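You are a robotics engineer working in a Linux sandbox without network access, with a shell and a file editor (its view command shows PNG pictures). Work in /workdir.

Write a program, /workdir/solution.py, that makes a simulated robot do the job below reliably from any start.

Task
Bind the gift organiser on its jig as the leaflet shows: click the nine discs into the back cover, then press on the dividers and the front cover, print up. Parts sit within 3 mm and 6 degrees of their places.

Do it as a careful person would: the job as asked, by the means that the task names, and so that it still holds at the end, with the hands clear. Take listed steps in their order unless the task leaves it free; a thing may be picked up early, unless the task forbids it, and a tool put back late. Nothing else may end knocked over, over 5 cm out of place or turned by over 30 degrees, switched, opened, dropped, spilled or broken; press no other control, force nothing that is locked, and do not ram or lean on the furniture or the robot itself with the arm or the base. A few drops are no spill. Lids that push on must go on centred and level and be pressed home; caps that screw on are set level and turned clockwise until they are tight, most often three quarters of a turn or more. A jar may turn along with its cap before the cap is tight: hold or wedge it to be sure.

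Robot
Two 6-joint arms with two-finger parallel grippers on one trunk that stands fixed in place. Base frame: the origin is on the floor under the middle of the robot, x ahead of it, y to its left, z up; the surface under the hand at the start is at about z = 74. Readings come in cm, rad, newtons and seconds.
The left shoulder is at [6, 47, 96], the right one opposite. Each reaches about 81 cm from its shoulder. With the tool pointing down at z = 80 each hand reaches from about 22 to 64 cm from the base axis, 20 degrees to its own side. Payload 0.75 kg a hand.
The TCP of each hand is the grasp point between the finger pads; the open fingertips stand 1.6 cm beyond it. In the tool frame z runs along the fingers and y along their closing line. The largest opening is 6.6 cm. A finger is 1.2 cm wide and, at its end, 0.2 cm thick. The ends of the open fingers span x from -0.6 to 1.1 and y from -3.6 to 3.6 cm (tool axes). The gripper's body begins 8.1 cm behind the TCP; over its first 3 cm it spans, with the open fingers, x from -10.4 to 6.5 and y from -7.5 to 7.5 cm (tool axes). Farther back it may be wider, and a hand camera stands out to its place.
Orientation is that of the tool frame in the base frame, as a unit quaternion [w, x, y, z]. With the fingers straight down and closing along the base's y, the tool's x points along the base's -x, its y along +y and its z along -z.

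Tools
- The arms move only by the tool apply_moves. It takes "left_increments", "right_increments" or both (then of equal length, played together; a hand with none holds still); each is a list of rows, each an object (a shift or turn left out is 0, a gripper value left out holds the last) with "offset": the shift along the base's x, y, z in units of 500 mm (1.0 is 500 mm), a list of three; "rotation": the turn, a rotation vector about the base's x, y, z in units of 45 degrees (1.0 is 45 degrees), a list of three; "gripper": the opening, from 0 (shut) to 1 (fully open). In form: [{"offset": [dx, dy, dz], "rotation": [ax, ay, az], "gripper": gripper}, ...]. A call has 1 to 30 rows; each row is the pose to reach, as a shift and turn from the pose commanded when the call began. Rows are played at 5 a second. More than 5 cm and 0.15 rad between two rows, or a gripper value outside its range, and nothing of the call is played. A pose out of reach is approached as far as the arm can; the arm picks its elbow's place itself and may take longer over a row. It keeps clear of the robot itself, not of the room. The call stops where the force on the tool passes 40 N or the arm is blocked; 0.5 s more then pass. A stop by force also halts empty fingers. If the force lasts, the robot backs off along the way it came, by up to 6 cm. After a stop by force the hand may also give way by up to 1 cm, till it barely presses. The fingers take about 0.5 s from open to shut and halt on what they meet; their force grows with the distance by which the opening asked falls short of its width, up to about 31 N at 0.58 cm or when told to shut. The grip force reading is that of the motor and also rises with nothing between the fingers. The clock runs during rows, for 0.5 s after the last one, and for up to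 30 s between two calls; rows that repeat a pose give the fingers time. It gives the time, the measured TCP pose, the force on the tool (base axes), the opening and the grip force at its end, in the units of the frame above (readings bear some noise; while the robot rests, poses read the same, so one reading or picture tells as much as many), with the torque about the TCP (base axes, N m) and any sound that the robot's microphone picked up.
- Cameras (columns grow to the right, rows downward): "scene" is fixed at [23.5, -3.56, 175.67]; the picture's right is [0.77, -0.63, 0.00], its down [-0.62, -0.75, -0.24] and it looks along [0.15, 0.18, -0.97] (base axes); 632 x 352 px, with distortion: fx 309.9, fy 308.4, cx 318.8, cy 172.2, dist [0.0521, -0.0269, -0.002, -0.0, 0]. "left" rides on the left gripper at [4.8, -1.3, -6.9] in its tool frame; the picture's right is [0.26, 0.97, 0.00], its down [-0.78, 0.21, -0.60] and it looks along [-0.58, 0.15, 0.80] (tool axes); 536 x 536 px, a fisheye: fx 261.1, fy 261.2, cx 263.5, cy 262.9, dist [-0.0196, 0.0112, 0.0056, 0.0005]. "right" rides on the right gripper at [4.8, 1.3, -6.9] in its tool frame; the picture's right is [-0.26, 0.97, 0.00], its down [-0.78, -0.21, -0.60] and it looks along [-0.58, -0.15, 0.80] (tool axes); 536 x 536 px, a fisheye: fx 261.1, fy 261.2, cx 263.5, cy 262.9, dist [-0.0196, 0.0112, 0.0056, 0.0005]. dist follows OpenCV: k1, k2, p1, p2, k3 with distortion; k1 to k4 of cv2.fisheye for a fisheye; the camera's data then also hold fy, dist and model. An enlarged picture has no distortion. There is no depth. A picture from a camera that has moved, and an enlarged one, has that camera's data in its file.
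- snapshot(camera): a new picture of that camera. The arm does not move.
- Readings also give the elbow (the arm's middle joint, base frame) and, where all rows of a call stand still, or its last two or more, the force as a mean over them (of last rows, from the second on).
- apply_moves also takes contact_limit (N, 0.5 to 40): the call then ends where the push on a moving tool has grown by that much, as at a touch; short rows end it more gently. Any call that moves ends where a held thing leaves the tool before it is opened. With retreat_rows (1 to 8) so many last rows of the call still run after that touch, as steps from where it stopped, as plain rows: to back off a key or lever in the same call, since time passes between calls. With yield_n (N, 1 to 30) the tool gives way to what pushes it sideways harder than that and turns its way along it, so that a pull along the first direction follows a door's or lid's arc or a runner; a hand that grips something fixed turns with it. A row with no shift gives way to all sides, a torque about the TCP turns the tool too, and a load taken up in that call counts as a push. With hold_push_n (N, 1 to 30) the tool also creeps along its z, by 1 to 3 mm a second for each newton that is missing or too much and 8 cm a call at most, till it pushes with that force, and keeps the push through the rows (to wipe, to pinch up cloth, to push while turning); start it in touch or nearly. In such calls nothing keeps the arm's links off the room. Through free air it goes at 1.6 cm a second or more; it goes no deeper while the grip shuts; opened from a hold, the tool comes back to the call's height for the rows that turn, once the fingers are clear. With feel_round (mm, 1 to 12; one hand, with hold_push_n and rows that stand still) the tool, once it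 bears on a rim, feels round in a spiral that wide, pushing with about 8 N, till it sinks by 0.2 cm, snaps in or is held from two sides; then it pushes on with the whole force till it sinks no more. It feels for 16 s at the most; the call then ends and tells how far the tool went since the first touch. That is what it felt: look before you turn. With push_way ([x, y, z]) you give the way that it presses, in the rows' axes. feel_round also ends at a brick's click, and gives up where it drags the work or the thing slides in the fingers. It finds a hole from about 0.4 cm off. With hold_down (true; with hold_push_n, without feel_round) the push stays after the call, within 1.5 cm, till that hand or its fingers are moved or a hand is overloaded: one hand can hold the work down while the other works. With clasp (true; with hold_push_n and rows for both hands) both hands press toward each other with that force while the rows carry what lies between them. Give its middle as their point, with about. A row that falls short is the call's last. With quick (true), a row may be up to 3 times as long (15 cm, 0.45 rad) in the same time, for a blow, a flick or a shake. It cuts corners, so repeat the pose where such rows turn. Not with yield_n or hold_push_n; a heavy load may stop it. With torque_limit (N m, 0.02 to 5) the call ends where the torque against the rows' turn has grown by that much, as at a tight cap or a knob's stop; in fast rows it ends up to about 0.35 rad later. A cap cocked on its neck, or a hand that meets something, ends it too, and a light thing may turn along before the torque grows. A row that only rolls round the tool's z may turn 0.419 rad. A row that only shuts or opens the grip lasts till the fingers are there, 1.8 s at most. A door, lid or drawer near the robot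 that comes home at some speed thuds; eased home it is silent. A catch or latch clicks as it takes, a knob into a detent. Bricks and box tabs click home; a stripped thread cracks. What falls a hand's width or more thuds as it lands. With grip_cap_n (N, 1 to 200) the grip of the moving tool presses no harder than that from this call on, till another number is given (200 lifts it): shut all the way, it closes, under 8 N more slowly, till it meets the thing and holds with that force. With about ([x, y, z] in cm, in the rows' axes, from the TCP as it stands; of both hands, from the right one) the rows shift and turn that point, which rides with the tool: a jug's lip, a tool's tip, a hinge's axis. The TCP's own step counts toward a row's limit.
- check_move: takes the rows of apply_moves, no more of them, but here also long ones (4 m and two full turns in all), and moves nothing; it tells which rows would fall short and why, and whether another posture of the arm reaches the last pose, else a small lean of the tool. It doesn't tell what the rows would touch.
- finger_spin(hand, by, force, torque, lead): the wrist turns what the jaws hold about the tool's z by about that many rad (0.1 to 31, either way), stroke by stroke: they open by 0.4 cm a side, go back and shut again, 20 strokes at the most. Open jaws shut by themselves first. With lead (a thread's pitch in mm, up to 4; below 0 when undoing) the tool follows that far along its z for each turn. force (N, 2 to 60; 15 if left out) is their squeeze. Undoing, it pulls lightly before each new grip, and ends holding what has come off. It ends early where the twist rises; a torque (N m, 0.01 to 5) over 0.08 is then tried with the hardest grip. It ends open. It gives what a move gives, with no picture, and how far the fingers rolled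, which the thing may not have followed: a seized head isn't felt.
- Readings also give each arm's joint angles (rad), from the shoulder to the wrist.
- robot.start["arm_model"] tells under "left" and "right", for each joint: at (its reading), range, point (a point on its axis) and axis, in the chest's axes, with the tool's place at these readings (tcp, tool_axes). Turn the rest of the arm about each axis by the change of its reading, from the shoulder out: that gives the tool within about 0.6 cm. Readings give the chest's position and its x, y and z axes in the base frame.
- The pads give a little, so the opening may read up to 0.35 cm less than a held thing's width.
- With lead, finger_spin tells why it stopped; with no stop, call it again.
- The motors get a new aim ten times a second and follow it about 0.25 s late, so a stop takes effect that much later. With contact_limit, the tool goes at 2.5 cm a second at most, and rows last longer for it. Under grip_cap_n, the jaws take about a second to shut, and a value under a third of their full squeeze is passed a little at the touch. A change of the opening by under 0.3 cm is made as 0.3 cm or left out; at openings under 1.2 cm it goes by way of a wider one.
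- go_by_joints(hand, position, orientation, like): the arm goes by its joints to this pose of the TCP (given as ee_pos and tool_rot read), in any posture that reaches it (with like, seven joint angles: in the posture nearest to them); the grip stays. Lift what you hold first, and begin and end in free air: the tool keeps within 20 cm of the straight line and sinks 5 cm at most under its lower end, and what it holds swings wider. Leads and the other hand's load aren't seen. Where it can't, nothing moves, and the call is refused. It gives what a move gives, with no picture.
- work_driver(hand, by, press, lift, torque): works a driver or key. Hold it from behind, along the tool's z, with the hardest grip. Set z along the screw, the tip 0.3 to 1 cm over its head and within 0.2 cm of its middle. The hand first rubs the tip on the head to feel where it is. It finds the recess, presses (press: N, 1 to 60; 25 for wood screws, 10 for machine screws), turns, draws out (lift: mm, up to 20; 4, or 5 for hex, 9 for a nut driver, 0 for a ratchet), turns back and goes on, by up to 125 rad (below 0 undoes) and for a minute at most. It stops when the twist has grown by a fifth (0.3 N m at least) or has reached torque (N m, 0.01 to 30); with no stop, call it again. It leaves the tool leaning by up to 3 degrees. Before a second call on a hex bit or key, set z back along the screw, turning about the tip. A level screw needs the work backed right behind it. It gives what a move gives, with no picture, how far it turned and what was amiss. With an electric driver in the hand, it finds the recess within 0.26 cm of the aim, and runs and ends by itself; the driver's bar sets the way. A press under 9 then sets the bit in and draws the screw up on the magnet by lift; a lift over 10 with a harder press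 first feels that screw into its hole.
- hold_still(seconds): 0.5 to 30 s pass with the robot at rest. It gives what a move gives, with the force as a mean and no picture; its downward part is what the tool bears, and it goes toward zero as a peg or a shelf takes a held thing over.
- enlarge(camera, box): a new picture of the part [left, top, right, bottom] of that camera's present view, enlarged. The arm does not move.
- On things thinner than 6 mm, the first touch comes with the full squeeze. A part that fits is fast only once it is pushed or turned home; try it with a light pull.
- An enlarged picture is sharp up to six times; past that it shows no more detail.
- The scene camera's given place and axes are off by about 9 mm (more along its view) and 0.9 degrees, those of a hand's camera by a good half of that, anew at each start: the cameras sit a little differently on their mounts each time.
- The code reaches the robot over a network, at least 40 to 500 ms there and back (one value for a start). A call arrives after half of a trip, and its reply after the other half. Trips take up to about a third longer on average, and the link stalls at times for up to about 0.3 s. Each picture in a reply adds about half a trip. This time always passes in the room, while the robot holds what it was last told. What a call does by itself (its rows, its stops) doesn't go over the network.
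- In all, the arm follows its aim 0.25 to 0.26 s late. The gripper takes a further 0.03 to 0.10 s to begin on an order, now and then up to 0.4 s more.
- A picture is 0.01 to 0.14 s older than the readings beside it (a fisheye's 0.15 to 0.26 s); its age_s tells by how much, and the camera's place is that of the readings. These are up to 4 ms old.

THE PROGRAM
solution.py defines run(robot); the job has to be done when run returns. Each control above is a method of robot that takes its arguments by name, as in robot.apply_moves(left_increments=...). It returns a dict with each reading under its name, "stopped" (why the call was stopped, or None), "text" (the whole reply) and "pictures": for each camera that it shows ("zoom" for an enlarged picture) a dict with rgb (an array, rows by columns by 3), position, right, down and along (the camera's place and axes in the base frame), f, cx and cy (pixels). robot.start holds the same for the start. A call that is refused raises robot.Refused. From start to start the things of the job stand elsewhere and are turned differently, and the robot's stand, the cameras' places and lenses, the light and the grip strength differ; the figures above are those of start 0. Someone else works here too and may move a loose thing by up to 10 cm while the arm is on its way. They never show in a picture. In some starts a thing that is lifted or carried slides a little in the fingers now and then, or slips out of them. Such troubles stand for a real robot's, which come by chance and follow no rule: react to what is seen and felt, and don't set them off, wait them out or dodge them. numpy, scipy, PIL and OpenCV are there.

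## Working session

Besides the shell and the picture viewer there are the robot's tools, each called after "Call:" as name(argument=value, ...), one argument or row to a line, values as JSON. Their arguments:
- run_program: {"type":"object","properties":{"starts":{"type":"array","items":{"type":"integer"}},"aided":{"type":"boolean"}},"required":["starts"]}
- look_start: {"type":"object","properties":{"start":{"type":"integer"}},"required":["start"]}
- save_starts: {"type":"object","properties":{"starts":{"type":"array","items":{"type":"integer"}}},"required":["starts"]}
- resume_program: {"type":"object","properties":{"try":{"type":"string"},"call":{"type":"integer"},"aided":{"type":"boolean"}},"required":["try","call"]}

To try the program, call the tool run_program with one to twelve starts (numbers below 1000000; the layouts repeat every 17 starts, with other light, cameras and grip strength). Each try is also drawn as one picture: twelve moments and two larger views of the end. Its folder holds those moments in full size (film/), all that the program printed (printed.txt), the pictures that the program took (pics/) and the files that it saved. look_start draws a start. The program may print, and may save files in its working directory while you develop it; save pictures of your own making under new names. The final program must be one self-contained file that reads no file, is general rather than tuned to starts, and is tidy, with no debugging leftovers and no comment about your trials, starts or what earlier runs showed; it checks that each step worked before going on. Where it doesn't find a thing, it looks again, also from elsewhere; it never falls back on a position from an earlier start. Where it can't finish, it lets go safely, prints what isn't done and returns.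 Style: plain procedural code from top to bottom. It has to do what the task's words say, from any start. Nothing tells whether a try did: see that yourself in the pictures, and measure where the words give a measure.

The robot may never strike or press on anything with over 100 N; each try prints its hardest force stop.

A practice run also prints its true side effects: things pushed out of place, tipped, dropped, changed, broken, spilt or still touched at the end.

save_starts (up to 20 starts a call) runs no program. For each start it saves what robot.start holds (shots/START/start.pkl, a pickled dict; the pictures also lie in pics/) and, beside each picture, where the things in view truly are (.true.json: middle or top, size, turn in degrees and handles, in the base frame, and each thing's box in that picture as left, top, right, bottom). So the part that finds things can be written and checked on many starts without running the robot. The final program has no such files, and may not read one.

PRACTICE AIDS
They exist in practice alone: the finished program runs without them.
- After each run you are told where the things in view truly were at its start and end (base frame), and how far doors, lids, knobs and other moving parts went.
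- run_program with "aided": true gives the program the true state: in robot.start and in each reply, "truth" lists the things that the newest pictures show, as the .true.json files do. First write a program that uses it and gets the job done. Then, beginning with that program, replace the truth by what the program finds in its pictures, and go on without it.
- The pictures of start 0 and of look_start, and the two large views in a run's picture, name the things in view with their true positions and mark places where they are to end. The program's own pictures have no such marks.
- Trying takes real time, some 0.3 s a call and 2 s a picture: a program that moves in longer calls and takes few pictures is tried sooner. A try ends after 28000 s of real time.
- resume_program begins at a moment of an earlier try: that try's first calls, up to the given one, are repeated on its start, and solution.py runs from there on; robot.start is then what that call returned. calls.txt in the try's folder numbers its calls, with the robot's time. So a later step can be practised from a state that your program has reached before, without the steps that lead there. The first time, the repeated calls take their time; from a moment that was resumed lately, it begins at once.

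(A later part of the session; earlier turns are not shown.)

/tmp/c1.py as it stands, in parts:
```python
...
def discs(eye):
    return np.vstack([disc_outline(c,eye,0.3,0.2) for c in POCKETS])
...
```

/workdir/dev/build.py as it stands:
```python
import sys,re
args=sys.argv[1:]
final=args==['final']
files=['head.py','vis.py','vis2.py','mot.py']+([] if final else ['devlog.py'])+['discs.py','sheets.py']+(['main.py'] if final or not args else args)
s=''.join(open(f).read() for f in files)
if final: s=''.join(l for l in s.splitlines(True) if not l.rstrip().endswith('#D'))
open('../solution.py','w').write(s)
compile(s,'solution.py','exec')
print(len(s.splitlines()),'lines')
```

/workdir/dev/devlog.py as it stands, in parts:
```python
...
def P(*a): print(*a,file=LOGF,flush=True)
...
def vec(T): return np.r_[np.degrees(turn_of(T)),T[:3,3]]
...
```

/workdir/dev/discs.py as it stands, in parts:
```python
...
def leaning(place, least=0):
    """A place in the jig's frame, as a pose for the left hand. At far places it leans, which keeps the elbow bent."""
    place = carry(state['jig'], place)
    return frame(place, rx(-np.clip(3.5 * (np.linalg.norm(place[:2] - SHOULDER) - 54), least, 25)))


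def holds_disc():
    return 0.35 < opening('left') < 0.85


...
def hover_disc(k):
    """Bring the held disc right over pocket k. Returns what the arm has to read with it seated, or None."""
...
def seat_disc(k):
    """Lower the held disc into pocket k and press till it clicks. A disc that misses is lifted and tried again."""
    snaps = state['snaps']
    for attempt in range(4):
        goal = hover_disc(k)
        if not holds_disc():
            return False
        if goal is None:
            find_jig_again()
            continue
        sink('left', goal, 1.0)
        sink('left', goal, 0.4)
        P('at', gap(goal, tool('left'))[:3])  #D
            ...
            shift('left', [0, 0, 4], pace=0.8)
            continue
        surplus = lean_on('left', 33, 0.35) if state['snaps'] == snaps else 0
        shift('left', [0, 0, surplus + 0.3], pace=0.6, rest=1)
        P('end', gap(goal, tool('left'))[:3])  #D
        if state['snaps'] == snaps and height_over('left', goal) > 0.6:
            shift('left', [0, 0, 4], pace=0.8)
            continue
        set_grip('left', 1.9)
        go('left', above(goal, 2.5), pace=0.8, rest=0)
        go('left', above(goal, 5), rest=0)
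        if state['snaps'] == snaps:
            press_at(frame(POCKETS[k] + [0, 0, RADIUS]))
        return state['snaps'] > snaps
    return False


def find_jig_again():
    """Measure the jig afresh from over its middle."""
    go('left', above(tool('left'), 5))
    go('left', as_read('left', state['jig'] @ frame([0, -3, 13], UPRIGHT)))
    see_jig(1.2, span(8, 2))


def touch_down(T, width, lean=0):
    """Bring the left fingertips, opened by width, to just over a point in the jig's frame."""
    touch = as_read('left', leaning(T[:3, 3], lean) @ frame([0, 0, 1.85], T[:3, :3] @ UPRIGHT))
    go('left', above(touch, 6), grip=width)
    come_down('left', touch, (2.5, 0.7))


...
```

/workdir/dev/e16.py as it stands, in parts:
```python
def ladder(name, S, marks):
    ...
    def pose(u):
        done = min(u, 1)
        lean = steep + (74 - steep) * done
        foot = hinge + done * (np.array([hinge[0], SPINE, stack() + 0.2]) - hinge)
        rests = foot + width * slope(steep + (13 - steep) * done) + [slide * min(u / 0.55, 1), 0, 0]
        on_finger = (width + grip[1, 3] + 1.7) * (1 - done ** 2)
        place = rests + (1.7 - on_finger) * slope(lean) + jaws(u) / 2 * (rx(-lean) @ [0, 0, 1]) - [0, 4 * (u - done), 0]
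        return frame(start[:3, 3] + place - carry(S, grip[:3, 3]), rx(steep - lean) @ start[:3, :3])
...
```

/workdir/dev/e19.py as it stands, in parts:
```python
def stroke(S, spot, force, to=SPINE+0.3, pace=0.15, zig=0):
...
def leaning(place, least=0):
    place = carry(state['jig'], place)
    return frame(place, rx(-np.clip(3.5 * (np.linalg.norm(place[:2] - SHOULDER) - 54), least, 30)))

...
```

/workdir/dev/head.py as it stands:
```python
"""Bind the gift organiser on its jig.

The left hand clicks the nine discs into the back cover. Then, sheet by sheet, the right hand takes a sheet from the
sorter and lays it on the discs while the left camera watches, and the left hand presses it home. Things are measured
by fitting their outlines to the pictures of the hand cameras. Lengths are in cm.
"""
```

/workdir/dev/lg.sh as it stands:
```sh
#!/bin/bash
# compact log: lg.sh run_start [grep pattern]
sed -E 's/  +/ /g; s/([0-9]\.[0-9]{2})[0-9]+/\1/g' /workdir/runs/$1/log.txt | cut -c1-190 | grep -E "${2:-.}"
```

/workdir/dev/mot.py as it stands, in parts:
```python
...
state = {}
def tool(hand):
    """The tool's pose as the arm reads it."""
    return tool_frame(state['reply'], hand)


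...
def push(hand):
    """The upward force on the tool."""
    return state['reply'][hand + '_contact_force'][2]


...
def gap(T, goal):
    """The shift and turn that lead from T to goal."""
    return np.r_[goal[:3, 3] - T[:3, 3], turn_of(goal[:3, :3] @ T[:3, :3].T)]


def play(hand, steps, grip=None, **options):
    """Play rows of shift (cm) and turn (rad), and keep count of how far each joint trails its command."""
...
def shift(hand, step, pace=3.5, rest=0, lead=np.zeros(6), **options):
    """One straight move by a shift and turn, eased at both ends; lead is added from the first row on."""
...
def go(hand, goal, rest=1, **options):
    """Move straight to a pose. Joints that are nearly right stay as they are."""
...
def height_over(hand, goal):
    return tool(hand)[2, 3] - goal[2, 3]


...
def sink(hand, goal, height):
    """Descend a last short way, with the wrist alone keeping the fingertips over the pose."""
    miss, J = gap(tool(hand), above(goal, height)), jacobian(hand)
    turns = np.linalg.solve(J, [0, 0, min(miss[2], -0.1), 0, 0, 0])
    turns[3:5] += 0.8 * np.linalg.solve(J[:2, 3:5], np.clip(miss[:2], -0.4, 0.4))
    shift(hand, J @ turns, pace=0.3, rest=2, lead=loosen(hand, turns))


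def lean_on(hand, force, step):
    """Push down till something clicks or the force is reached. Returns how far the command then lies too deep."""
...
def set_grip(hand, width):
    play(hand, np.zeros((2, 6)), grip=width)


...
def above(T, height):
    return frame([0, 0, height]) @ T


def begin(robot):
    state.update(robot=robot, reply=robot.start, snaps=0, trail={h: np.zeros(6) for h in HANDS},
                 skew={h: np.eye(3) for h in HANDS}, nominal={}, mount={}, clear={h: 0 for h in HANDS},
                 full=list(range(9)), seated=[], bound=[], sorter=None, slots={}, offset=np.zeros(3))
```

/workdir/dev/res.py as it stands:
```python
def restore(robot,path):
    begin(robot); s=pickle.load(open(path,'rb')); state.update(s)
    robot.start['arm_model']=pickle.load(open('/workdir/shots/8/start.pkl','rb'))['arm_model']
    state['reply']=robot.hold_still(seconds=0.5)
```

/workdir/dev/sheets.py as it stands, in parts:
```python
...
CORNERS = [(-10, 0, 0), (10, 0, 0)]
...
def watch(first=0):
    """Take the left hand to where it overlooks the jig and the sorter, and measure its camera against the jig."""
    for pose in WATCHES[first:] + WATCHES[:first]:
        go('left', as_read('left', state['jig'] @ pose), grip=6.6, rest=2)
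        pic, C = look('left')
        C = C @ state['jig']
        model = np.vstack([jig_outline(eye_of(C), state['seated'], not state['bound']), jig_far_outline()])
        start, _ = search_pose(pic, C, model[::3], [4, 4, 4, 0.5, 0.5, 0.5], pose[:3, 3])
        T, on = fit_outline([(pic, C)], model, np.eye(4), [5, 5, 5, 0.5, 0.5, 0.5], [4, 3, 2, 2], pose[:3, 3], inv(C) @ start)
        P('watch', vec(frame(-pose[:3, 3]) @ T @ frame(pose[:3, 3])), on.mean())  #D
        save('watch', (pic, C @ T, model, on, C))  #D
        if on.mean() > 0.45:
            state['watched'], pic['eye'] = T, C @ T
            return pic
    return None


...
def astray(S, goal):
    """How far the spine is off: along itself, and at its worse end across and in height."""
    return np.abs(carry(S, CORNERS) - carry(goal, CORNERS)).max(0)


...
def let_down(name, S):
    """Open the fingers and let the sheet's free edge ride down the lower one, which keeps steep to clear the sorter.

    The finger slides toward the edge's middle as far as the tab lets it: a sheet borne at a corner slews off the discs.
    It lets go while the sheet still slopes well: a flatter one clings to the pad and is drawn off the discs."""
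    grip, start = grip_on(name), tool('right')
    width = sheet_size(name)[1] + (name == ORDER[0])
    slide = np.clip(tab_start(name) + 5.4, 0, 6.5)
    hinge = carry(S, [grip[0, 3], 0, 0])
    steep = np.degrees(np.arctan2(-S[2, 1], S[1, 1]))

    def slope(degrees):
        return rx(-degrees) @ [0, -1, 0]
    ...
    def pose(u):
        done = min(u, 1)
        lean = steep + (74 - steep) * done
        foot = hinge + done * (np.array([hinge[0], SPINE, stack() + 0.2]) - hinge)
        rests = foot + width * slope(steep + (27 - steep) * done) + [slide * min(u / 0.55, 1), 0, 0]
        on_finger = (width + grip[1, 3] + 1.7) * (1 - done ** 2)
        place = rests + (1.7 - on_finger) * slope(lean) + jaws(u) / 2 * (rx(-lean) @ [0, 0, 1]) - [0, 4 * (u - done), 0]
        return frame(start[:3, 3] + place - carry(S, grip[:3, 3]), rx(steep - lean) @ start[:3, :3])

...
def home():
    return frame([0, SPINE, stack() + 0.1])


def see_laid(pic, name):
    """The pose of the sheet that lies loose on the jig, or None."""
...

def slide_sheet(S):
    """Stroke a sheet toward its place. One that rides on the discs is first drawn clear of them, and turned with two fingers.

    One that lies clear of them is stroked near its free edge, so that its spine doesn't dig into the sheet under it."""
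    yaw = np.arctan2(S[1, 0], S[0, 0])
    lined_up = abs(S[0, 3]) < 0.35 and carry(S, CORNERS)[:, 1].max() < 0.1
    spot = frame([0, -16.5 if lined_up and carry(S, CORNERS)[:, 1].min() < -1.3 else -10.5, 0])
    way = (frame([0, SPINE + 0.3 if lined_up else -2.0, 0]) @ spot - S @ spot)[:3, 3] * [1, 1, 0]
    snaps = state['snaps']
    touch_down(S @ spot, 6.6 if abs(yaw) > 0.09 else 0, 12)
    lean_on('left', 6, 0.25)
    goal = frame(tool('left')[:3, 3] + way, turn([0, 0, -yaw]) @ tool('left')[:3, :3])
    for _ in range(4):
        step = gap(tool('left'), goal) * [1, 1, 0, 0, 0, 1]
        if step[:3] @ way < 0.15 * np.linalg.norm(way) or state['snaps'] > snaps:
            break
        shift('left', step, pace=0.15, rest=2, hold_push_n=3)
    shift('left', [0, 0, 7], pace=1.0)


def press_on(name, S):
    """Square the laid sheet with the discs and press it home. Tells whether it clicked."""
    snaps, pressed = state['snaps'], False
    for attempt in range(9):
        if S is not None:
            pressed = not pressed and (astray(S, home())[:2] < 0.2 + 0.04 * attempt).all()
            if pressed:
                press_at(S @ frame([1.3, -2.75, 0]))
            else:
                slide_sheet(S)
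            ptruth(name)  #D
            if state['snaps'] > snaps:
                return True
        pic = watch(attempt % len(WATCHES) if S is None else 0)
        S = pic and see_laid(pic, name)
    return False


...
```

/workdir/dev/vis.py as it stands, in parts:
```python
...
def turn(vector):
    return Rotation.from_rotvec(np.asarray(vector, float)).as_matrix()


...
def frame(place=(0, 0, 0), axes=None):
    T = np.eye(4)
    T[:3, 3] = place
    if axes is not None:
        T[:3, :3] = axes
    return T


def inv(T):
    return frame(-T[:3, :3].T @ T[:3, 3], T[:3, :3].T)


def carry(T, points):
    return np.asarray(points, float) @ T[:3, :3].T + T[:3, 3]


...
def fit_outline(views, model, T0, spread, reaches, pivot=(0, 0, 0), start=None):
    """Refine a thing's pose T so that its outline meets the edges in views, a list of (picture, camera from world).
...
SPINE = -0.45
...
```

```bash
cd /workdir/dev && cp sheets.py sheets_032.bak && cp discs.py discs_032.bak && python3 - <<'EOF'
import re
s=open('sheets.py').read()
def rep(a,b):
    global s
    assert s.count(a)==1,(a,s.count(a))
    s=s.replace(a,b)
rep("(27 - steep) * done","(13 - steep) * done")
rep("    It lets go while the sheet still slopes well: a flatter one clings to the pad and is drawn off the discs.\"\"\"",
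    "    It lets go late, since a sheet that falls far skids away from them.\"\"\"")
rep("""        T, on = fit_outline([(pic, C)], model, np.eye(4), [5, 5, 5, 0.5, 0.5, 0.5], [4, 3, 2, 2], pose[:3, 3], inv(C) @ start)
""","""        fits = [fit_outline([(pic, C)], model, np.eye(4), [5, 5, 5, 0.5, 0.5, 0.5], [4, 3, 2, 2], pose[:3, 3], guess)
                for guess in (inv(C) @ start, state['watched'])]
        T, on = max(fits, key=lambda f: f[1].mean())
""")
rep("        if on.mean() > 0.45:\n            state['watched']","        if on.mean() > 0.58:\n            state['watched']")
a=s.index("def slide_sheet(S):"); b=s.index("def press_on(")
s=s[:a]+'''def stroke(S, spot, spine, brisk=False):
    """Push a sheet by a point on its middle line till its spine lies at that y. Two fingers turn one that is askew."""
    yaw = np.arctan2(S[1, 0], S[0, 0])
    spot = frame([0, spot, 0])
    way = (frame([0, spine, 0]) @ spot - S @ spot)[:3, 3] * [1, 1, 0]
    snaps = state['snaps']
    touch_down(S @ spot, 6.6 if abs(yaw) > 0.09 else 0, 12)
    lean_on('left', 6, 0.25)
    goal = frame(tool('left')[:3, 3] + way, turn([0, 0, -yaw]) @ tool('left')[:3, :3])
    if brisk:
        play('left', [np.r_[way * (1 + 1.6 / np.linalg.norm(way)), 0, 0, 0]] * 3)
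    for _ in range(0 if brisk else 4):
        step = gap(tool('left'), goal) * [1, 1, 0, 0, 0, 1]
        if step[:3] @ way < 0.15 * np.linalg.norm(way) or state['snaps'] > snaps:
            break
        shift('left', step, pace=0.15, rest=2, hold_push_n=3)
    shift('left', [0, 0, 7], pace=1.0)


def slide_sheet(S):
    """Stroke a sheet toward its place.

    A spine that has left the discs catches on the sheet below unless it gets a run-up, so it is first drawn back."""
    spine = carry(S, CORNERS)[:, 1]
    if abs(S[0, 3]) < 0.35 and spine.max() < 0.1 and spine.min() > -1.3:
        stroke(S, -10.5, SPINE + 0.3)
    elif abs(S[0, 3]) < 0.45 and spine.max() < -2.05 and S[1, 3] > -3.1 and np.ptp(spine) < 1.2:
        stroke(S, -16.5, SPINE + 0.3, brisk=True)
    else:
        stroke(S, -10.5, -2.6)


'''+s[b:]
rep("for attempt in range(9):\n        if S is not None:\n            pressed = not pressed and (astray(S, home())[:2] < 0.2 + 0.04 * attempt).all()",
    "for attempt in range(18):\n        if S is not None:\n            pressed = not pressed and (astray(S, home())[:2] < 0.2 + 0.02 * attempt).all()")
open('sheets.py','w').write(s)

s=open('discs.py').read()
rep("least, 25)","least, 30)")
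a=s.index("    for attempt in range(4):\n        goal = hover_disc(k)"); b=s.index("        set_grip('left', 1.9)")
s=s[:a]+'''    for _ in range(7):
        goal = hover_disc(k)
        if not holds_disc():
            return False
        if goal is None:
            find_jig_again()
            continue
        sink('left', goal, 1.0)
        sink('left', goal, 0.4)
        P('at', gap(goal, tool('left'))[:3])  #D
        surplus = 0
        for force in (10, 33):
            if state['snaps'] == snaps and (push('left') <= 10 or height_over('left', goal) < 0.6):
                surplus += lean_on('left', force, 0.35)
        if state['snaps'] == snaps and height_over('left', goal) >= 0.6:
            go('left', above(goal, 4), pace=0.8, rest=0)
            continue
        shift('left', [0, 0, surplus + 0.3], pace=0.6, rest=1)
        P('end', gap(goal, tool('left'))[:3])  #D
'''+s[b:]
open('discs.py','w').write(s)
s=open('mot.py').read()
rep("slots={}, offset=np.zeros(3))","slots={}, offset=np.zeros(3),\n                 watched=np.eye(4))")
open('mot.py','w').write(s)
EOF
cat > e20.py <<'EOF'

def run(robot):
    restore(robot,'/workdir/runs/032_start178/state14.pkl')
    state['slots']={}
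    name='floral'
    S=see_laid(watch(),name); print(vec(S))
    for rep in range(6):
        for n in range(7):
            slide_sheet(S)
            S=see_laid(watch(),name); print(rep,n,vec(S),state['snaps'])
            if S[1,3]>-1.0: break
        if S[1,3]<-1.0: break
        stroke(S,-10.5,(-1.8,-2.6,-3.5)[rep%3])
        S=see_laid(watch(),name); print('  out',vec(S))
EOF
python3 build.py res.py e20.py
```

```text
1332 lines
```

Call:
resume_program(
  try="032_start178",
  call=554,
)

```text
start 178: the program ran to its end; ended at 880 s after 87 calls; force stops 0; side effects: none; picture: runs/034_start178/film.png
truly, at the start (base frame, cm): gold binding disc middle [31.9, 38.4, 76.3], turned -85.0 degrees; gold binding disc middle [32.3, 33.2, 76.3], turned -85.0 degrees; gold binding disc middle [32.7, 28.0, 76.3], turned -85.0 degrees; gold binding disc middle [38.8, 39.0, 76.3], turned -85.0 degrees; gold binding disc middle [39.3, 33.8, 76.3], turned -85.0 degrees; gold binding disc middle [39.7, 28.6, 76.3], turned -85.0 degrees; gold binding disc middle [45.8, 39.5, 76.3], turned -85.0 degrees; gold binding disc middle [46.2, 34.4, 76.3], turned -85.0 degrees; gold binding disc middle [46.7, 29.2, 76.3], turned -85.0 degrees; green budget divider middle [39.4, -19.9, 84.7], turned 90.0 degrees; yellow gifts divider middle [39.4, -10.9, 84.7], turned 90.0 degrees; pink cards divider middle [39.4, -22.9, 84.7], turned 90.0 degrees; purple party divider middle [39.4, -13.9, 84.7], turned 90.0 degrees; blue menu divider middle [39.4, -16.9, 84.7], turned 90.0 degrees; floral front cover middle [39.4, -26.0, 84.7], turned -90.0 degrees; red check back cover middle [39.4, 7.8, 76.7], turned -90.0 degrees
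truly, at the end (base frame, cm): gold binding disc middle [44.5, 17.8, 77.2], turned -90.0 degrees; gold binding disc middle [36.9, 17.8, 77.2], turned -90.0 degrees; gold binding disc middle [29.3, 17.8, 77.2], turned -90.0 degrees; gold binding disc middle [47.1, 17.8, 77.2], turned -90.0 degrees; gold binding disc middle [39.4, 17.8, 77.2], turned -90.0 degrees; gold binding disc middle [31.8, 17.8, 77.2], turned -90.0 degrees; gold binding disc middle [49.6, 17.8, 77.2], turned -91.0 degrees; gold binding disc middle [42.0, 17.8, 77.2], turned -90.0 degrees; gold binding disc middle [34.4, 17.8, 77.2], turned -90.0 degrees; green budget divider middle [39.4, 7.8, 76.8], turned -90.0 degrees; yellow gifts divider middle [39.4, 7.8, 77.0], turned -90.0 degrees; pink cards divider middle [39.4, 7.8, 77.2], turned -90.0 degrees; purple party divider middle [39.5, 7.8, 77.4], turned -90.0 degrees; blue menu divider middle [39.5, 7.8, 77.5], turned -90.0 degrees; floral front cover middle [38.7, 6.0, 78.1], turned -87.0 degrees; red check back cover middle [39.4, 7.8, 76.7], turned -90.0 degrees
[-0.93 -0.78  1.13 -0.11 -2.27  1.05]
0 0 [-2.61 -0.13  0.31 -0.18 -1.59  1.09] 14
0 1 [-2.75 -0.35  1.69 -0.37 -2.67  1.11] 14
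0 2 [-2.64 -0.11  0.31 -0.17 -1.59  1.08] 14
0 3 [-2.74 -0.28  2.04 -0.48 -2.81  1.1 ] 14
0 4 [-1.58 -0.82  1.6  -0.56 -2.06  1.03] 14
0 5 [-2.02  0.33  3.35 -0.43 -2.51  1.11] 14
0 6 [-1.5  -1.37  3.01 -1.23 -2.27  0.92] 14
```

```bash
cd /workdir/dev && ls ../runs/033_start178 ../runs/033_start178/pics | head -60; ./lg.sh 034_start178 | grep -v "^watch" | cut -c1-150 | sed -n 1,40p; for s in 172 178 183 185 186; do echo $s; ./lg.sh 032_start$s | awk '/===== floral/{p=1} p' | awk '/^laid/{p=1} p' | grep '^sheet' | cut -d']' -f1 | cut -d'[' -f2 | tr '\n' '|'; echo; done
```

```text
../runs/033_start178:
calls.txt
film
film.png
log.txt
pics
printed.txt
sheet0.pkl
sheet1.pkl
sheet2.pkl
sheet3.pkl
sheet4.pkl
sheet5.pkl
sheet6.pkl
solution.py
watch0.pkl
watch1.pkl
watch2.pkl
watch3.pkl
watch4.pkl
watch5.pkl
watch6.pkl

../runs/033_start178/pics:
611_left.json
611_left.png
623_left.json
623_left.png
625_zoom.json
625_zoom.png
640_left.json
640_left.png
650_left.json
650_left.png
663_left.json
663_left.png
674_left.json
674_left.png
681_left.json
681_left.png
 745.1 l [-0.91 0.22 -1.44] 4 g6.6 p [ 40.82 20.79 101.22] F [14.7, -4.2, 2.2] w 6.6 0.1 
sheet floral [-0.93 -0.78 1.13 -0.11 -2.27 1.05] 0.84 [-0.93 -0.78 1.13 -0.11 -1.82 -0.37]
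 749.1 l [ -0.88 -21.21 -16.78] 10 g0.0 p [39.37 0.16 85.08] F [-12.4, 15.6, 0.1] w 0.0 24.1 
 750.8 l [ 0.28 -0.36 -3. ] 6 p [39.76 -0.32 82.2 ] F [-3.4, 3.8, 3.8] w 0.0 23.7 
 752.2 l [ 0.05 -0.01 -1.62] 4 p [39.93 -0.57 80.83] F [2.9, -4.1, 5.0] w 0.0 23.9 
 753.3 l [ 0. 0. -0.25] 3 p [39.92 -0.56 80.61] F [2.9, -2.7, 5.0] w 0.0 24.2 
 754.5 l [ 0. 0. -0.25] 3 p [39.94 -0.56 80.35] F [2.4, -2.2, 5.1] w 0.0 23.8 
 755.6 l [ 0. 0. -0.25] 3 p [39.94 -0.57 80.34] F [-0.1, 1.6, 9.1] w 0.0 23.4 
 756.8 l [-0.37 3.71 -0. ] 3 p [39.13 2.46 80.2 ] F [8.8, -15.3, 6.3] w 0.0 23.9 
 758.8 l [0. 0. 7.] 7 p [38.97 3.35 84.42] F [-2.1, 0.7, -7.4] w 0.0 23.4 
 761.5 l [ 2.01 17.78 17.08] 11 g6.6 p [ 41.67 20.55 102.49] F [-1.2, -1.1, -7.4] w 6.6 0.1 
sheet floral [-2.61 -0.13 0.31 -0.18 -1.59 1.09] 0.82 [-2.61 -0.13 0.31 -0.18 -1.14 -0.33]
 765.1 l [ -2.19 -14.4 -18.12] 9 g0.0 p [39.16 6.69 86.07] F [-10.1, 10.3, 1.0] w 0.0 25.7 
 766.9 l [ 0.05 -0.28 -3.7 ] 6 p [39.44 6.25 82.26] F [-4.5, 4.5, 2.4] w 0.0 25.5 
 768.2 l [ 0. -0.03 -1.4 ] 4 p [39.45 6.26 81.08] F [1.7, -1.9, 3.8] w 0.0 25.5 
 769.4 l [ 0. 0. -0.25] 3 p [39.42 6.26 80.73] F [1.9, -0.3, 4.0] w 0.0 25.7 
 770.5 l [ 0. 0. -0.25] 3 p [39.42 6.24 80.49] F [2.0, -1.2, 3.7] w 0.0 26.1 
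 771.7 l [ 0. 0. -0.25] 3 p [39.45 6.2 80.22] F [1.7, -0.4, 4.5] w 0.0 25.9 
 772.9 l [ 0. 0. -0.25] 3 p [39.44 6.18 80.02] F [0.5, 0.4, 6.2] w 0.0 25.7 
 775.2 l [ 0.12 -1.02 0. ] 9 {'hold_push_n': 3} p [39.68 5.6 80.03] F [-10.2, 13.6, 6.0] w 0.0 25.9 
 777.0 l [-0.12 -0.44 0. ] 6 {'hold_push_n': 3} p [39.72 5.23 80.03] F [-8.2, 13.8, 6.8] w 0.0 25.7 
 778.9 l [0. 0. 7.] 7 p [39.07 5.22 84.41] F [-0.5, 1.8, -6.0] w 0.0 25.5 
 781.5 l [ 1.9 15.9 17.09] 10 g6.6 p [ 41.44 20.54 102.28] F [0.7, -1.6, -5.4] w 6.57 0.1 
sheet floral [-2.75 -0.35 1.69 -0.37 -2.67 1.11] 0.83 [-2.75 -0.35 1.69 -0.37 -2.22 -0.31]
 785.4 l [ -1.69 -21.31 -17.55] 10 g0.0 p [39.52 -0.42 86.28] F [-12.1, 15.6, -0.5] w 0.0 24.8 
 787.2 l [-0.01 -0.16 -3.63] 6 p [39.61 -0.71 82.89] F [3.1, -3.4, 3.4] w 0.0 25.4 
 788.5 l [ 0.07 0.01 -1.73] 4 p [39.48 -0.83 80.99] F [1.7, -3.4, 4.3] w 0.0 25.4 
 789.7 l [ 0. 0. -0.25] 3 p [39.49 -0.78 80.65] F [-1.4, 1.7, 4.2] w 0.0 25.5 
 790.8 l [ 0. 0. -0.25] 3 p [39.51 -0.82 80.42] F [-1.6, 0.7, 5.1] w 0.0 25.8 
 792.0 l [ 0. 0. -0.25] 3 p [39.53 -0.84 80.4 ] F [-1.6, 1.8, 7.2] w 0.0 25.6 
 793.1 l [-0.19 4.09 -0. ] 3 p [39.13 2.66 80.21] F [9.3, -15.9, 6.3] w 0.0 25.2 
 795.1 l [0. 0. 7.] 7 p [39.03 3.78 84.69] F [-1.0, 1.1, -6.4] w 0.0 25.3 
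 797.7 l [ 1.86 17.28 16.81] 10 g6.6 p [ 41.61 20.4 102.69] F [0.6, -2.2, -6.7] w 6.57 0.1 
sheet floral [-2.64 -0.11 0.31 -0.17 -1.59 1.08] 0.81 [-2.64 -0.11 0.31 -0.17 -1.14 -0.34]
 801.3 l [ -2.11 -14.25 -18.33] 9 g0.0 p [38.99 6.54 85.41] F [-9.6, 11.6, -0.8] w 0.0 25.6 
 803.0 l [ 0.33 -0.08 -3.04] 6 p [39.37 6.12 82.85] F [1.1, -1.9, 5.1] w 0.0 26.1 
 804.4 l [ 0.03 0.05 -1.99] 4 p [39.4 6.12 80.84] F [1.6, -2.4, 4.6] w 0.0 25.5 
 805.5 l [ 0. 0. -0.25] 3 p [39.4 6.13 80.33] F [3.7, -4.3, 4.8] w 0.0 26.2 
 806.7 l [ 0. 0. -0.25] 3 p [39.45 6.15 80.22] F [-1.0, 0.9, 3.5] w 0.0 25.9 
 807.9 l [ 0. 0. -0.25] 3 p [39.46 6.15 80.03] F [-0.8, 0.9, 4.4] w 0.0 26.1 
172
-5.27 0.35 0.02 -0.13 0.01 1.63| 2.26 1.43 -0.44 -0.32 3.35 2.14|-0.75 0.13 -0.17 0.15 -1.09 1.42|-2.95 -0.2 0.79 0.02 -2.96 1.24|-2.5 -0.16 0.44 -0.27 -1.6 1.12|-2.54 -0.22 0.46 -0.27 -1.59 1.13|-2.43 -0.19 0.41 -0.27 -1.58 1.16|-2.41 -0.22 0.38 -0.27 -1.58 1.17|-2.41 -0.17 0.43 -0.27 -1.58 1.17|-2.41 -0.25 0.42 -0.28 -1.58 1.17|-2.33 -0.24 0.37 -0.27 -1.56 1.2 |-2.54 -0.21 0.47 -0.27 -1.6 1.13|-2.45 -0.06 0.38 -0.25 -1.59 1.15|
178
-2.89 -0.1 1.02 -0.06 -2.27 1.1 |-2.55 -0.24 0.39 -0.2 -1.57 1.12|-2.63 -0.12 0.31 -0.17 -1.59 1.09|-2.52 -0.23 0.37 -0.18 -1.56 1.14|-2.57 -0.18 0.35 -0.18 -1.57 1.12|-2.62 -0.16 0.35 -0.19 -1.58 1.09|-2.65 -0.16 0.31 -0.19 -1.58 1.09|-2.61 -0.19 0.36 -0.19 -1.58 1.1 |-2.6 -0.2 0.34 -0.19 -1.58 1.1 |-2.65 -0.1 0.3 -0.18 -1.59 1.08|
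183
-3.02 -0.11 0.54 -0.26 -2.47 1.1 |-2.6 -0.23 0.19 -0.19 -1.59 1.11|-2.63 -0.24 0.19 -0.2 -1.59 1.1 |-2.58 -0.27 0.22 -0.18 -1.58 1.13|-2.65 -0.29 0.22 -0.19 -1.6 1.09|-2.64 -0.22 0.17 -0.16 -1.6 1.1 |-2.63 -0.26 0.2 -0.17 -1.6 1.09|-2.61 -0.21 0.18 -0.15 -1.59 1.11|-2.67 -0.31 0.2 -0.16 -1.6 1.08|-2.63 -0.29 0.22 -0.13 -1.6 1.1 |
185
 2.07 -0.37 2.21 -0.48 -1.32 1.57|-3.18 0.16 1.01 -0.26 -3.35 1.09|-2.57 -0.19 0.17 -0.07 -1.57 1.13|-2.57 -0.16 0.15 -0.07 -1.57 1.13|-2.58 -0.33 0.21 -0.08 -1.57 1.14|-2.55 -0.19 0.16 -0.06 -1.57 1.13|-2.58 -0.2 0.19 -0.08 -1.57 1.12|-2.56 -0.18 0.15 -0.08 -1.57 1.13|-2.54 -0.2 0.18 -0.08 -1.57 1.14|-2.55 -0.08 0.13 -0.06 -1.58 1.13|-2.58 -0.15 0.14 -0.07 -1.57 1.12|
186
-2.95 0.16 0.71 -0.08 -2.43 1.1 |-2.68 0.04 0.28 -0.14 -1.59 1.06|-2.69 0.14 0.24 -0.13 -1.59 1.06|-2.68 0.06 0.29 -0.14 -1.59 1.06|-2.7 0.09 0.26 -0.14 -1.59 1.06|-2.69 0.03 0.26 -0.15 -1.58 1.06|-2.7 0.05 0.26 -0.15 -1.58 1.06|-2.72 0.09 0.27 -0.13 -1.59 1.05|-2.72 0.01 0.29 -0.15 -1.59 1.06|-2.68 0.07 0.28 -0.14 -1.58 1.06|
```

```bash
cd /workdir/dev && f(){ echo $1 $2; ./lg.sh $1 | awk "/===== /{p=0} /===== $2/{p=1} p" | awk '/^laid/{p=1} p' | grep '^sheet\|^flat\|snap' | cut -d']' -f1 | cut -d'[' -f2 | tr '\n' '|'; echo; }; f 032_start180 purple; f 032_start183 blue; f 028_start12 blue; f 028_start11 blue; f 028_start20 blue; f 028_start5 green; f 032_start183 green;  ./lg.sh 031_start20 '^sheet|^flat|hold_push|snap'; cat ../runs/031_start20/printed.txt; ./lg.sh 026_start8 '^sheet|^flat|snap'
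```

```text
032_start180 purple
 2.3 1.15 4.21 -0.15 -0.32 1.12|-3.97 0.31 11.41 -0.39 -5.47 0.93|-4.5 0.15 0.45 -1.01 -1.66 0.65|-3.23 -0.34 0.53 -0.18 -1.97 0.88|-5.05 -0.86 0.82 -0.25 -1.52 0.72|-5.19 -0.87 0.83 -0.23 -1.5 0.7 |-3.04 -0.08 0.18 -0.05 -0.99 0.86| 0.72 -0.36 0.34 -0.04 -0.29 1.04| 0.19 0. 0.12 -0.01 -0.4 0.81| 0. 0. -0.45|
032_start183 blue
-4.8 -0.11 -0.73 -0.23 -0.13 1.31|-3.44 -0.3 2.12 -0.7 -6.07 1.03|-3.72 -0.72 0.47 -0.13 -1.62 0.93| 0.58 0.15 0.27 -0.01 -0.3 1.32| 0. 0. 0.36 -0.03 -0.45 1.03| 0. 0. -0.45|
028_start12 blue
-12.3 -0.03 -1.8 0.16 -1.71 1.01|-2.56 -0.31 -1.35 0.14 -1.7 1.06|-2.4 -0.33 -0.98 0.13 -1.5 1.07|-2.32 -0.41 -1.17 0.13 -1.46 1.12|-2.22 -0.49 -1.29 0.12 -1.39 1.16| 1. 0.28 0.44 -0.01 -0.19 1.4 | 0.18 0. 0.59 -0.04 -0.37 1.02| 0. 0. -0.45|
028_start11 blue
-5.2 0.3 -3.55 0.57 -1.84 1.52|-0.91 -0.79 -3.13 0.55 -1.59 2.04|-3.23 1.05 -0.88 0.44 -1.6 1.11|-2.06 0.02 -2.11 -0.52 -2.16 1.18|-4.06 0.11 -0.56 0.15 -1.73 0.81|-4.1 0.34 -0.47 0.17 -1.66 0.84|-2.43 0.06 -0.42 0.15 -1.55 1.02|-4.16 0.3 -0.5 0.17 -1.65 0.84|-2.44 0.08 -0.43 0.16 -1.54 1.03|-4.18 0.23 -0.44 0.17 -1.67 0.81|-4.22 0.21 -0.38 0.17 -1.67 0.8 |-2.38 0.12 -0.45 0.16 -1.55 1.04|
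028_start20 blue
-11.31 -0.1 -0.71 0.05 -1.59 1.01|-2.26 -0.13 -0.33 0.03 -1.59 1.07|-2.33 -0.48 -0.12 -0.02 -1.56 1.08|-2.45 -0.45 -0.16 -0.02 -1.57 1.05|-2.41 -0.29 -0.22 0.02 -1.56 1.04|-4.24 -0.24 -0.11 -0. -1.68 0.83|-2.39 -0.37 -0.17 -0.01 -1.57 1.06|-4.3 -0.27 -0.1 -0.02 -1.69 0.81|-2.46 -0.4 -0.17 -0.01 -1.58 1.03|-2.45 -0.12 -0.27 0.05 -1.58 1.01|-2.39 -0.32 -0.14 0.02 -1.58 1.04|
028_start5 green
-1.68 -0.11 -1.7 -0.05 -0.76 0.35| 0.4 1.37 -0.83 0.09 0.02 0.7 | 1.17 1.09 -0.95 0.02 -0.44 0.71|-0.26 0. -0.71 -0.02 -0.61 0.23| 0.86 0.47 -0.17 -0. -0.39 0.5 |-0.22 -0. -0.12 -0.01 -0.47 0.23| 0. 0. -0.45|
032_start183 green
-2.41 -0.15 -1.79 -0.1 -0.79 0.39| 0.59 0.42 -1.73 -0.07 -0.66 0.44| 0.8 0.45 -0.18 0.02 -0.37 0.52|-0.2 0. -0.04 -0.01 -0.47 0.23| 0. 0. -0.45|
sheet blue [-4.16 0.08 -0.36 0.03 -1.7 0.83] 0.91 [-4.16 0.08 -0.36 0.03 -1.25 -0.39]
 772.9 l [0.07 1.5 0. ] 13 {'hold_push_n': 3} p [49.48 0.36 80.48] F [10.1, -11.4, 11.1] w 0.0 25.9 
 776.0 l [0.01 1.44 0. ] 12 {'hold_push_n': 3} p [49.36 0.83 80.47] F [13.2, -16.6, 10.3] w 0.0 25.6 
 778.5 l [0.13 0.97 0. ] 9 {'hold_push_n': 3} p [49.31 1.25 80.44] F [7.2, -12.7, 10.8] w 0.0 25.9 
 780.4 l [0.18 0.55 0. ] 6 {'hold_push_n': 3} p [49.31 1.59 80.44] F [11.0, -18.1, 12.8] w 0.0 25.9 
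sheet blue [ 0.16 0.13 -0.38 0. -0.38 1.06] 0.95 [ 0.16 0.13 -0.38 0. 0.07 -0.16]
flat [ 0.08 0. -0.38 -0. -0.41 1.02]
[-4.16  0.08 -0.36  0.03 -1.7   0.83]
-16.5 3 [ 0.08  0.   -0.38 -0.   -0.41  1.02] 13
sheet blue [-2.03 -0.4 -4.21 0. -1.18 1.14] 0.96 [-2.03 -0.4 -4.21 0. -0.73 -0.08]
sheet blue [-2.19 -0.52 -3.86 0. -1.02 1.1 ] 0.97 [-2.19 -0.52 -3.86 0. -0.57 -0.12]
sheet blue [ 0.25 0.01 -0.49 -0.03 -0.41 1.08] 0.92 [ 0.25 0.01 -0.49 -0.03 0.04 -0.14]
flat [ 0.05 0. -0.53 -0.03 -0.45 1.02]
```

View /workdir/runs/033_start178/pics/625_zoom.png

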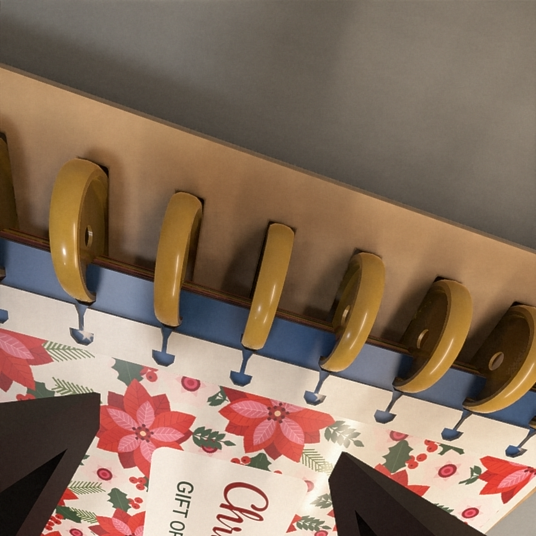

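```bash
cd /workdir/dev
cat > e21.py <<'EOF'

def wiggle(S, spot, amp, adv, force=3):
    touch_down(S @ frame([0, spot, 0]), 0, 12)
    lean_on('left', 6, 0.25)
    p0=tool('left')[:3,3]
    shift('left',[0,1.2,0],pace=0.3,hold_push_n=force)
    for dx in (amp,-2*amp,amp*1.5):
        play('left',np.outer(np.arange(1,13)/12,[dx,adv*abs(dx)/amp/2,0,0,0,0]),hold_push_n=force)
        print('   ',tool('left')[:3,3]-p0,state['reply']['left_contact_force'])
    shift('left', [0, 0, 7], pace=1.0)

def run(robot):
    restore(robot,'/workdir/runs/032_start178/state14.pkl')
    state['slots']={}
    name='floral'
    S=see_laid(watch(),name); print(vec(S))
    for rep,a in enumerate([(-7,1.6,1.2),(-7,-1.6,1.2),(-10,1.6,1.2),(-10,-2,1.5)]):
        stroke(S,-16.5,SPINE+0.3)
        S=see_laid(watch(),name); print('in',vec(S))
        if S[1,3]<-1.2:
            wiggle(S,*a)
            S=see_laid(watch(),name); print(a,vec(S),state['snaps'])
        if S[1,3]>-1.2:
            stroke(S,-10.5,-2.4)
            S=see_laid(watch(),name); print('  out',vec(S))
EOF
python3 build.py res.py e21.py
```

```text
1343 lines
```

Call:
resume_program(
  try="032_start178",
  call=554,
)

```text
start 178: the program ran to its end; ended at 949 s after 110 calls; force stops 0; side effects: none; picture: runs/035_start178/film.png
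truly, at the start (base frame, cm): gold binding disc middle [31.9, 38.4, 76.3], turned -85.0 degrees; gold binding disc middle [32.3, 33.2, 76.3], turned -85.0 degrees; gold binding disc middle [32.7, 28.0, 76.3], turned -85.0 degrees; gold binding disc middle [38.8, 39.0, 76.3], turned -85.0 degrees; gold binding disc middle [39.3, 33.8, 76.3], turned -85.0 degrees; gold binding disc middle [39.7, 28.6, 76.3], turned -85.0 degrees; gold binding disc middle [45.8, 39.5, 76.3], turned -85.0 degrees; gold binding disc middle [46.2, 34.4, 76.3], turned -85.0 degrees; gold binding disc middle [46.7, 29.2, 76.3], turned -85.0 degrees; green budget divider middle [39.4, -19.9, 84.7], turned 90.0 degrees; yellow gifts divider middle [39.4, -10.9, 84.7], turned 90.0 degrees; pink cards divider middle [39.4, -22.9, 84.7], turned 90.0 degrees; purple party divider middle [39.4, -13.9, 84.7], turned 90.0 degrees; blue menu divider middle [39.4, -16.9, 84.7], turned 90.0 degrees; floral front cover middle [39.4, -26.0, 84.7], turned -90.0 degrees; red check back cover middle [39.4, 7.8, 76.7], turned -90.0 degrees
truly, at the end (base frame, cm): gold binding disc middle [44.5, 17.7, 77.2], turned -90.0 degrees; gold binding disc middle [36.9, 17.8, 77.2], turned -90.0 degrees; gold binding disc middle [29.3, 17.8, 77.2], turned -90.0 degrees; gold binding disc middle [47.1, 17.7, 77.2], turned -90.0 degrees; gold binding disc middle [39.4, 17.8, 77.2], turned -90.0 degrees; gold binding disc middle [31.8, 17.8, 77.2], turned -90.0 degrees; gold binding disc middle [49.6, 17.7, 77.2], turned -91.0 degrees; gold binding disc middle [42.0, 17.7, 77.2], turned -89.0 degrees; gold binding disc middle [34.4, 17.8, 77.2], turned -90.0 degrees; green budget divider middle [39.4, 7.8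, 76.8], turned -90.0 degrees; yellow gifts divider middle [39.4, 7.8, 77.0], turned -90.0 degrees; pink cards divider middle [39.4, 7.8, 77.2], turned -90.0 degrees; purple party divider middle [39.5, 7.8, 77.4], turned -90.0 degrees; blue menu divider middle [39.5, 7.8, 77.5], turned -90.0 degrees; floral front cover middle [37.9, 4.6, 78.2], turned -84.0 degrees; red check back cover middle [39.4, 7.8, 76.7], turned -90.0 degrees
[-0.93 -0.78  1.13 -0.11 -2.27  1.05]
in [-2.52 -0.19  0.33 -0.13 -1.56  1.13]
    [ 0.94  1.12 -0.06] [-12.9, 5.5, 6.9]
    [-0.58  2.57 -0.12] [15.7, -10.3, 9.0]
    [ 0.18  3.31 -0.17] [-12.1, 5.3, 7.0]
(-7, 1.6, 1.2) [-2.61 -0.12  0.32 -0.14 -1.59  1.08] 14
in [-2.65 -0.12  0.33 -0.14 -1.59  1.08]
    [-0.48  0.58 -0.01] [15.3, -8.4, 7.8]
    [ 1.03 -0.8   0.02] [-13.5, 10.2, 7.5]
    [-0.06 -1.32  0.03] [12.9, -5.9, 9.1]
(-7, -1.6, 1.2) [-2.9  -0.09  5.44 -1.1  -3.25  1.12] 14
in [-2.41  0.14  3.13 -1.19 -2.18  1.09]
    [ 0.68  1.07 -0.03] [-13.8, 7.2, 7.8]
    [-0.78  2.57 -0.11] [15.0, -11.5, 9.1]
    [-0.03  3.13 -0.12] [-11.9, 5.2, 6.9]
(-10, 1.6, 1.2) [-2.99 -0.42  0.37 -1.17 -1.64  0.92] 14
in [-2.84 -0.21  0.35 -1.08 -1.62  0.99]
    [-0.93  0.45 -0.02] [15.5, -7.4, 8.5]
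    [ 1.32 -1.4   0.04] [-14.3, 10.8, 7.7]
    [-0.29 -2.03  0.05] [12.4, -8.2, 8.3]
(-10, -2, 1.5) [-0.47 -1.91  6.56 -2.56 -3.82  0.54] 14
```

```bash
cd /workdir/dev
cat > e22.py <<'EOF'

def stroke2(S, spot, x, spine):
    yaw = np.arctan2(S[1, 0], S[0, 0])
    spot = frame([0, spot, 0])
    way = (frame([x, spine, 0]) @ spot - S @ spot)[:3, 3] * [1, 1, 0]
    touch_down(S @ spot, 6.6 if abs(yaw) > 0.09 else 0, 12)
    lean_on('left', 6, 0.25)
    p0=tool('left')[:3,3]
    goal = frame(tool('left')[:3, 3] + way, turn([0, 0, -yaw]) @ tool('left')[:3, :3])
    for _ in range(4):
        step = gap(tool('left'), goal) * [1, 1, 0, 0, 0, 1]
        if step[:3] @ way < 0.15 * np.linalg.norm(way):
            break
        shift('left', step, pace=0.15, rest=2, hold_push_n=3)
    p1=tool('left')[:3,3]
    shift('left', [0, 0, 7], pace=1.0)
    S=see_laid(watch(),'floral'); print(spot[1,3],x,spine,'way',way[:2],'went',(p1-p0)[:2],vec(S))
    return S

def run(robot):
    restore(robot,'/workdir/runs/032_start178/state14.pkl')
    state['slots']={}
    S=see_laid(watch(),'floral'); print(vec(S))
    for x in (0.3,0.2,0.4,0.1,0.25,0.15,0.35):
        S=stroke2(S,-10.5,x,SPINE+0.3)
        S=stroke2(S,-7,x,-2.1)
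EOF
python3 build.py res.py e22.py
```

```text
1344 lines
```

Call:
resume_program(
  try="032_start178",
  call=554,
)

```text
start 178: the program ran to its end; ended at 1042 s after 175 calls; force stops 0; side effects: none; picture: runs/036_start178/film.png
truly, at the start (base frame, cm): gold binding disc middle [31.9, 38.4, 76.3], turned -85.0 degrees; gold binding disc middle [32.3, 33.2, 76.3], turned -85.0 degrees; gold binding disc middle [32.7, 28.0, 76.3], turned -85.0 degrees; gold binding disc middle [38.8, 39.0, 76.3], turned -85.0 degrees; gold binding disc middle [39.3, 33.8, 76.3], turned -85.0 degrees; gold binding disc middle [39.7, 28.6, 76.3], turned -85.0 degrees; gold binding disc middle [45.8, 39.5, 76.3], turned -85.0 degrees; gold binding disc middle [46.2, 34.4, 76.3], turned -85.0 degrees; gold binding disc middle [46.7, 29.2, 76.3], turned -85.0 degrees; green budget divider middle [39.4, -19.9, 84.7], turned 90.0 degrees; yellow gifts divider middle [39.4, -10.9, 84.7], turned 90.0 degrees; pink cards divider middle [39.4, -22.9, 84.7], turned 90.0 degrees; purple party divider middle [39.4, -13.9, 84.7], turned 90.0 degrees; blue menu divider middle [39.4, -16.9, 84.7], turned 90.0 degrees; floral front cover middle [39.4, -26.0, 84.7], turned -90.0 degrees; red check back cover middle [39.4, 7.8, 76.7], turned -90.0 degrees
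truly, at the end (base frame, cm): gold binding disc middle [44.6, 17.8, 77.2], turned -90.0 degrees; gold binding disc middle [36.9, 17.8, 77.2], turned -90.0 degrees; gold binding disc middle [29.3, 17.8, 77.2], turned -90.0 degrees; gold binding disc middle [47.1, 17.8, 77.2], turned -90.0 degrees; gold binding disc middle [39.5, 17.8, 77.2], turned -90.0 degrees; gold binding disc middle [31.9, 17.8, 77.2], turned -90.0 degrees; gold binding disc middle [49.6, 17.8, 77.2], turned -91.0 degrees; gold binding disc middle [42.0, 17.8, 77.2], turned -89.0 degrees; gold binding disc middle [34.4, 17.8, 77.2], turned -90.0 degrees; green budget divider middle [39.5, 7.8, 76.8], turned -90.0 degrees; yellow gifts divider middle [39.5, 7.8, 77.0], turned -90.0 degrees; pink cards divider middle [39.5, 7.8, 77.2], turned -90.0 degrees; purple party divider middle [39.5, 7.8, 77.4], turned -90.0 degrees; blue menu divider middle [39.5, 7.8, 77.5], turned -90.0 degrees; floral front cover middle [39.9, 6.3, 78.1], turned -88.0 degrees; red check back cover middle [39.5, 7.8, 76.7], turned -90.0 degrees
[-0.92 -0.76  1.12 -0.11 -2.27  1.05]
-10.5 0.3 -0.15000000000000002 way [0.21 2.11] went [0.02 2.02] [-2.56 -0.22  0.38 -0.06 -1.57  1.12]
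-7.0 0.3 -2.1 way [ 0.32 -0.54] went [ 0.41 -0.52] [-2.37 -0.21  0.32 -0.11 -1.67  1.11]
-10.5 0.2 -0.15000000000000002 way [0.25 1.51] went [0.12 1.41] [-2.6  -0.21  0.38 -0.13 -1.58  1.09]
-7.0 0.2 -2.1 way [ 0.28 -0.52] went [ 0.39 -0.64] [-1.85 -0.18  3.03 -0.05 -2.14  1.16]
-10.5 0.4 -0.15000000000000002 way [-0.11  1.97] went [-0.31  1.86] [-2.61 -0.2   0.34 -0.01 -1.59  1.08]
-7.0 0.4 -2.1 way [ 0.37 -0.52] went [ 0.4  -0.52] [-1.4  -0.74  2.17  0.09 -2.06  1.1 ]
-10.5 0.1 -0.15000000000000002 way [-0.39  1.9 ] went [-0.56  1.74] [-2.55 -0.29  0.4   0.1  -1.57  1.12]
-7.0 0.1 -2.1 way [-0.05 -0.54] went [ 0.11 -0.4 ] [-1.55 -0.5   0.91  0.09 -1.98  1.1 ]
-10.5 0.25 -0.15000000000000002 way [-0.    1.83] went [-0.15  1.69] [-2.64 -0.13  0.3   0.11 -1.58  1.08]
-7.0 0.25 -2.1 way [ 0.1  -0.52] went [ 0.29 -0.53] [-1.79 -0.76  1.55 -0.21 -1.87  1.13]
-10.5 0.15 -0.15000000000000002 way [0.08 1.71] went [-0.08  1.64] [-2.61 -0.2   0.32 -0.12 -1.59  1.09]
-7.0 0.15 -2.1 way [ 0.23 -0.52] went [ 0.3  -0.45] [-1.53 -0.76  2.26 -0.09 -2.    1.13]
-10.5 0.35 -0.15000000000000002 way [0.03 1.84] went [-0.16  1.81] [-2.62 -0.2   0.35  0.03 -1.58  1.09]
-7.0 0.35 -2.1 way [ 0.28 -0.52] went [ 0.31 -0.37] [-1.58 -0.81  2.24  0.06 -1.97  1.13]
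```

```bash
cd /workdir/dev
sed -e '/^def run/,$d' e22.py > e23.py && cat >> e23.py <<'EOF'
def run(robot):
    restore(robot,'/workdir/runs/032_start178/state14.pkl')
    state['slots']={}
    S=see_laid(watch(),'floral'); print(vec(S))
    for spot in (-19.0,-19.4,-19.7,-19.2,-20.0,-18.8):
        if S[1,3]<-1.7: S=stroke2(S,-16.5,0,SPINE+0.3)
        S=stroke2(S,spot,0,SPINE+0.3)
        if S[1,3]>-1.3: S=stroke2(S,-12,0,-2.3)
EOF
python3 build.py res.py e23.py
```

```text
1345 lines
```

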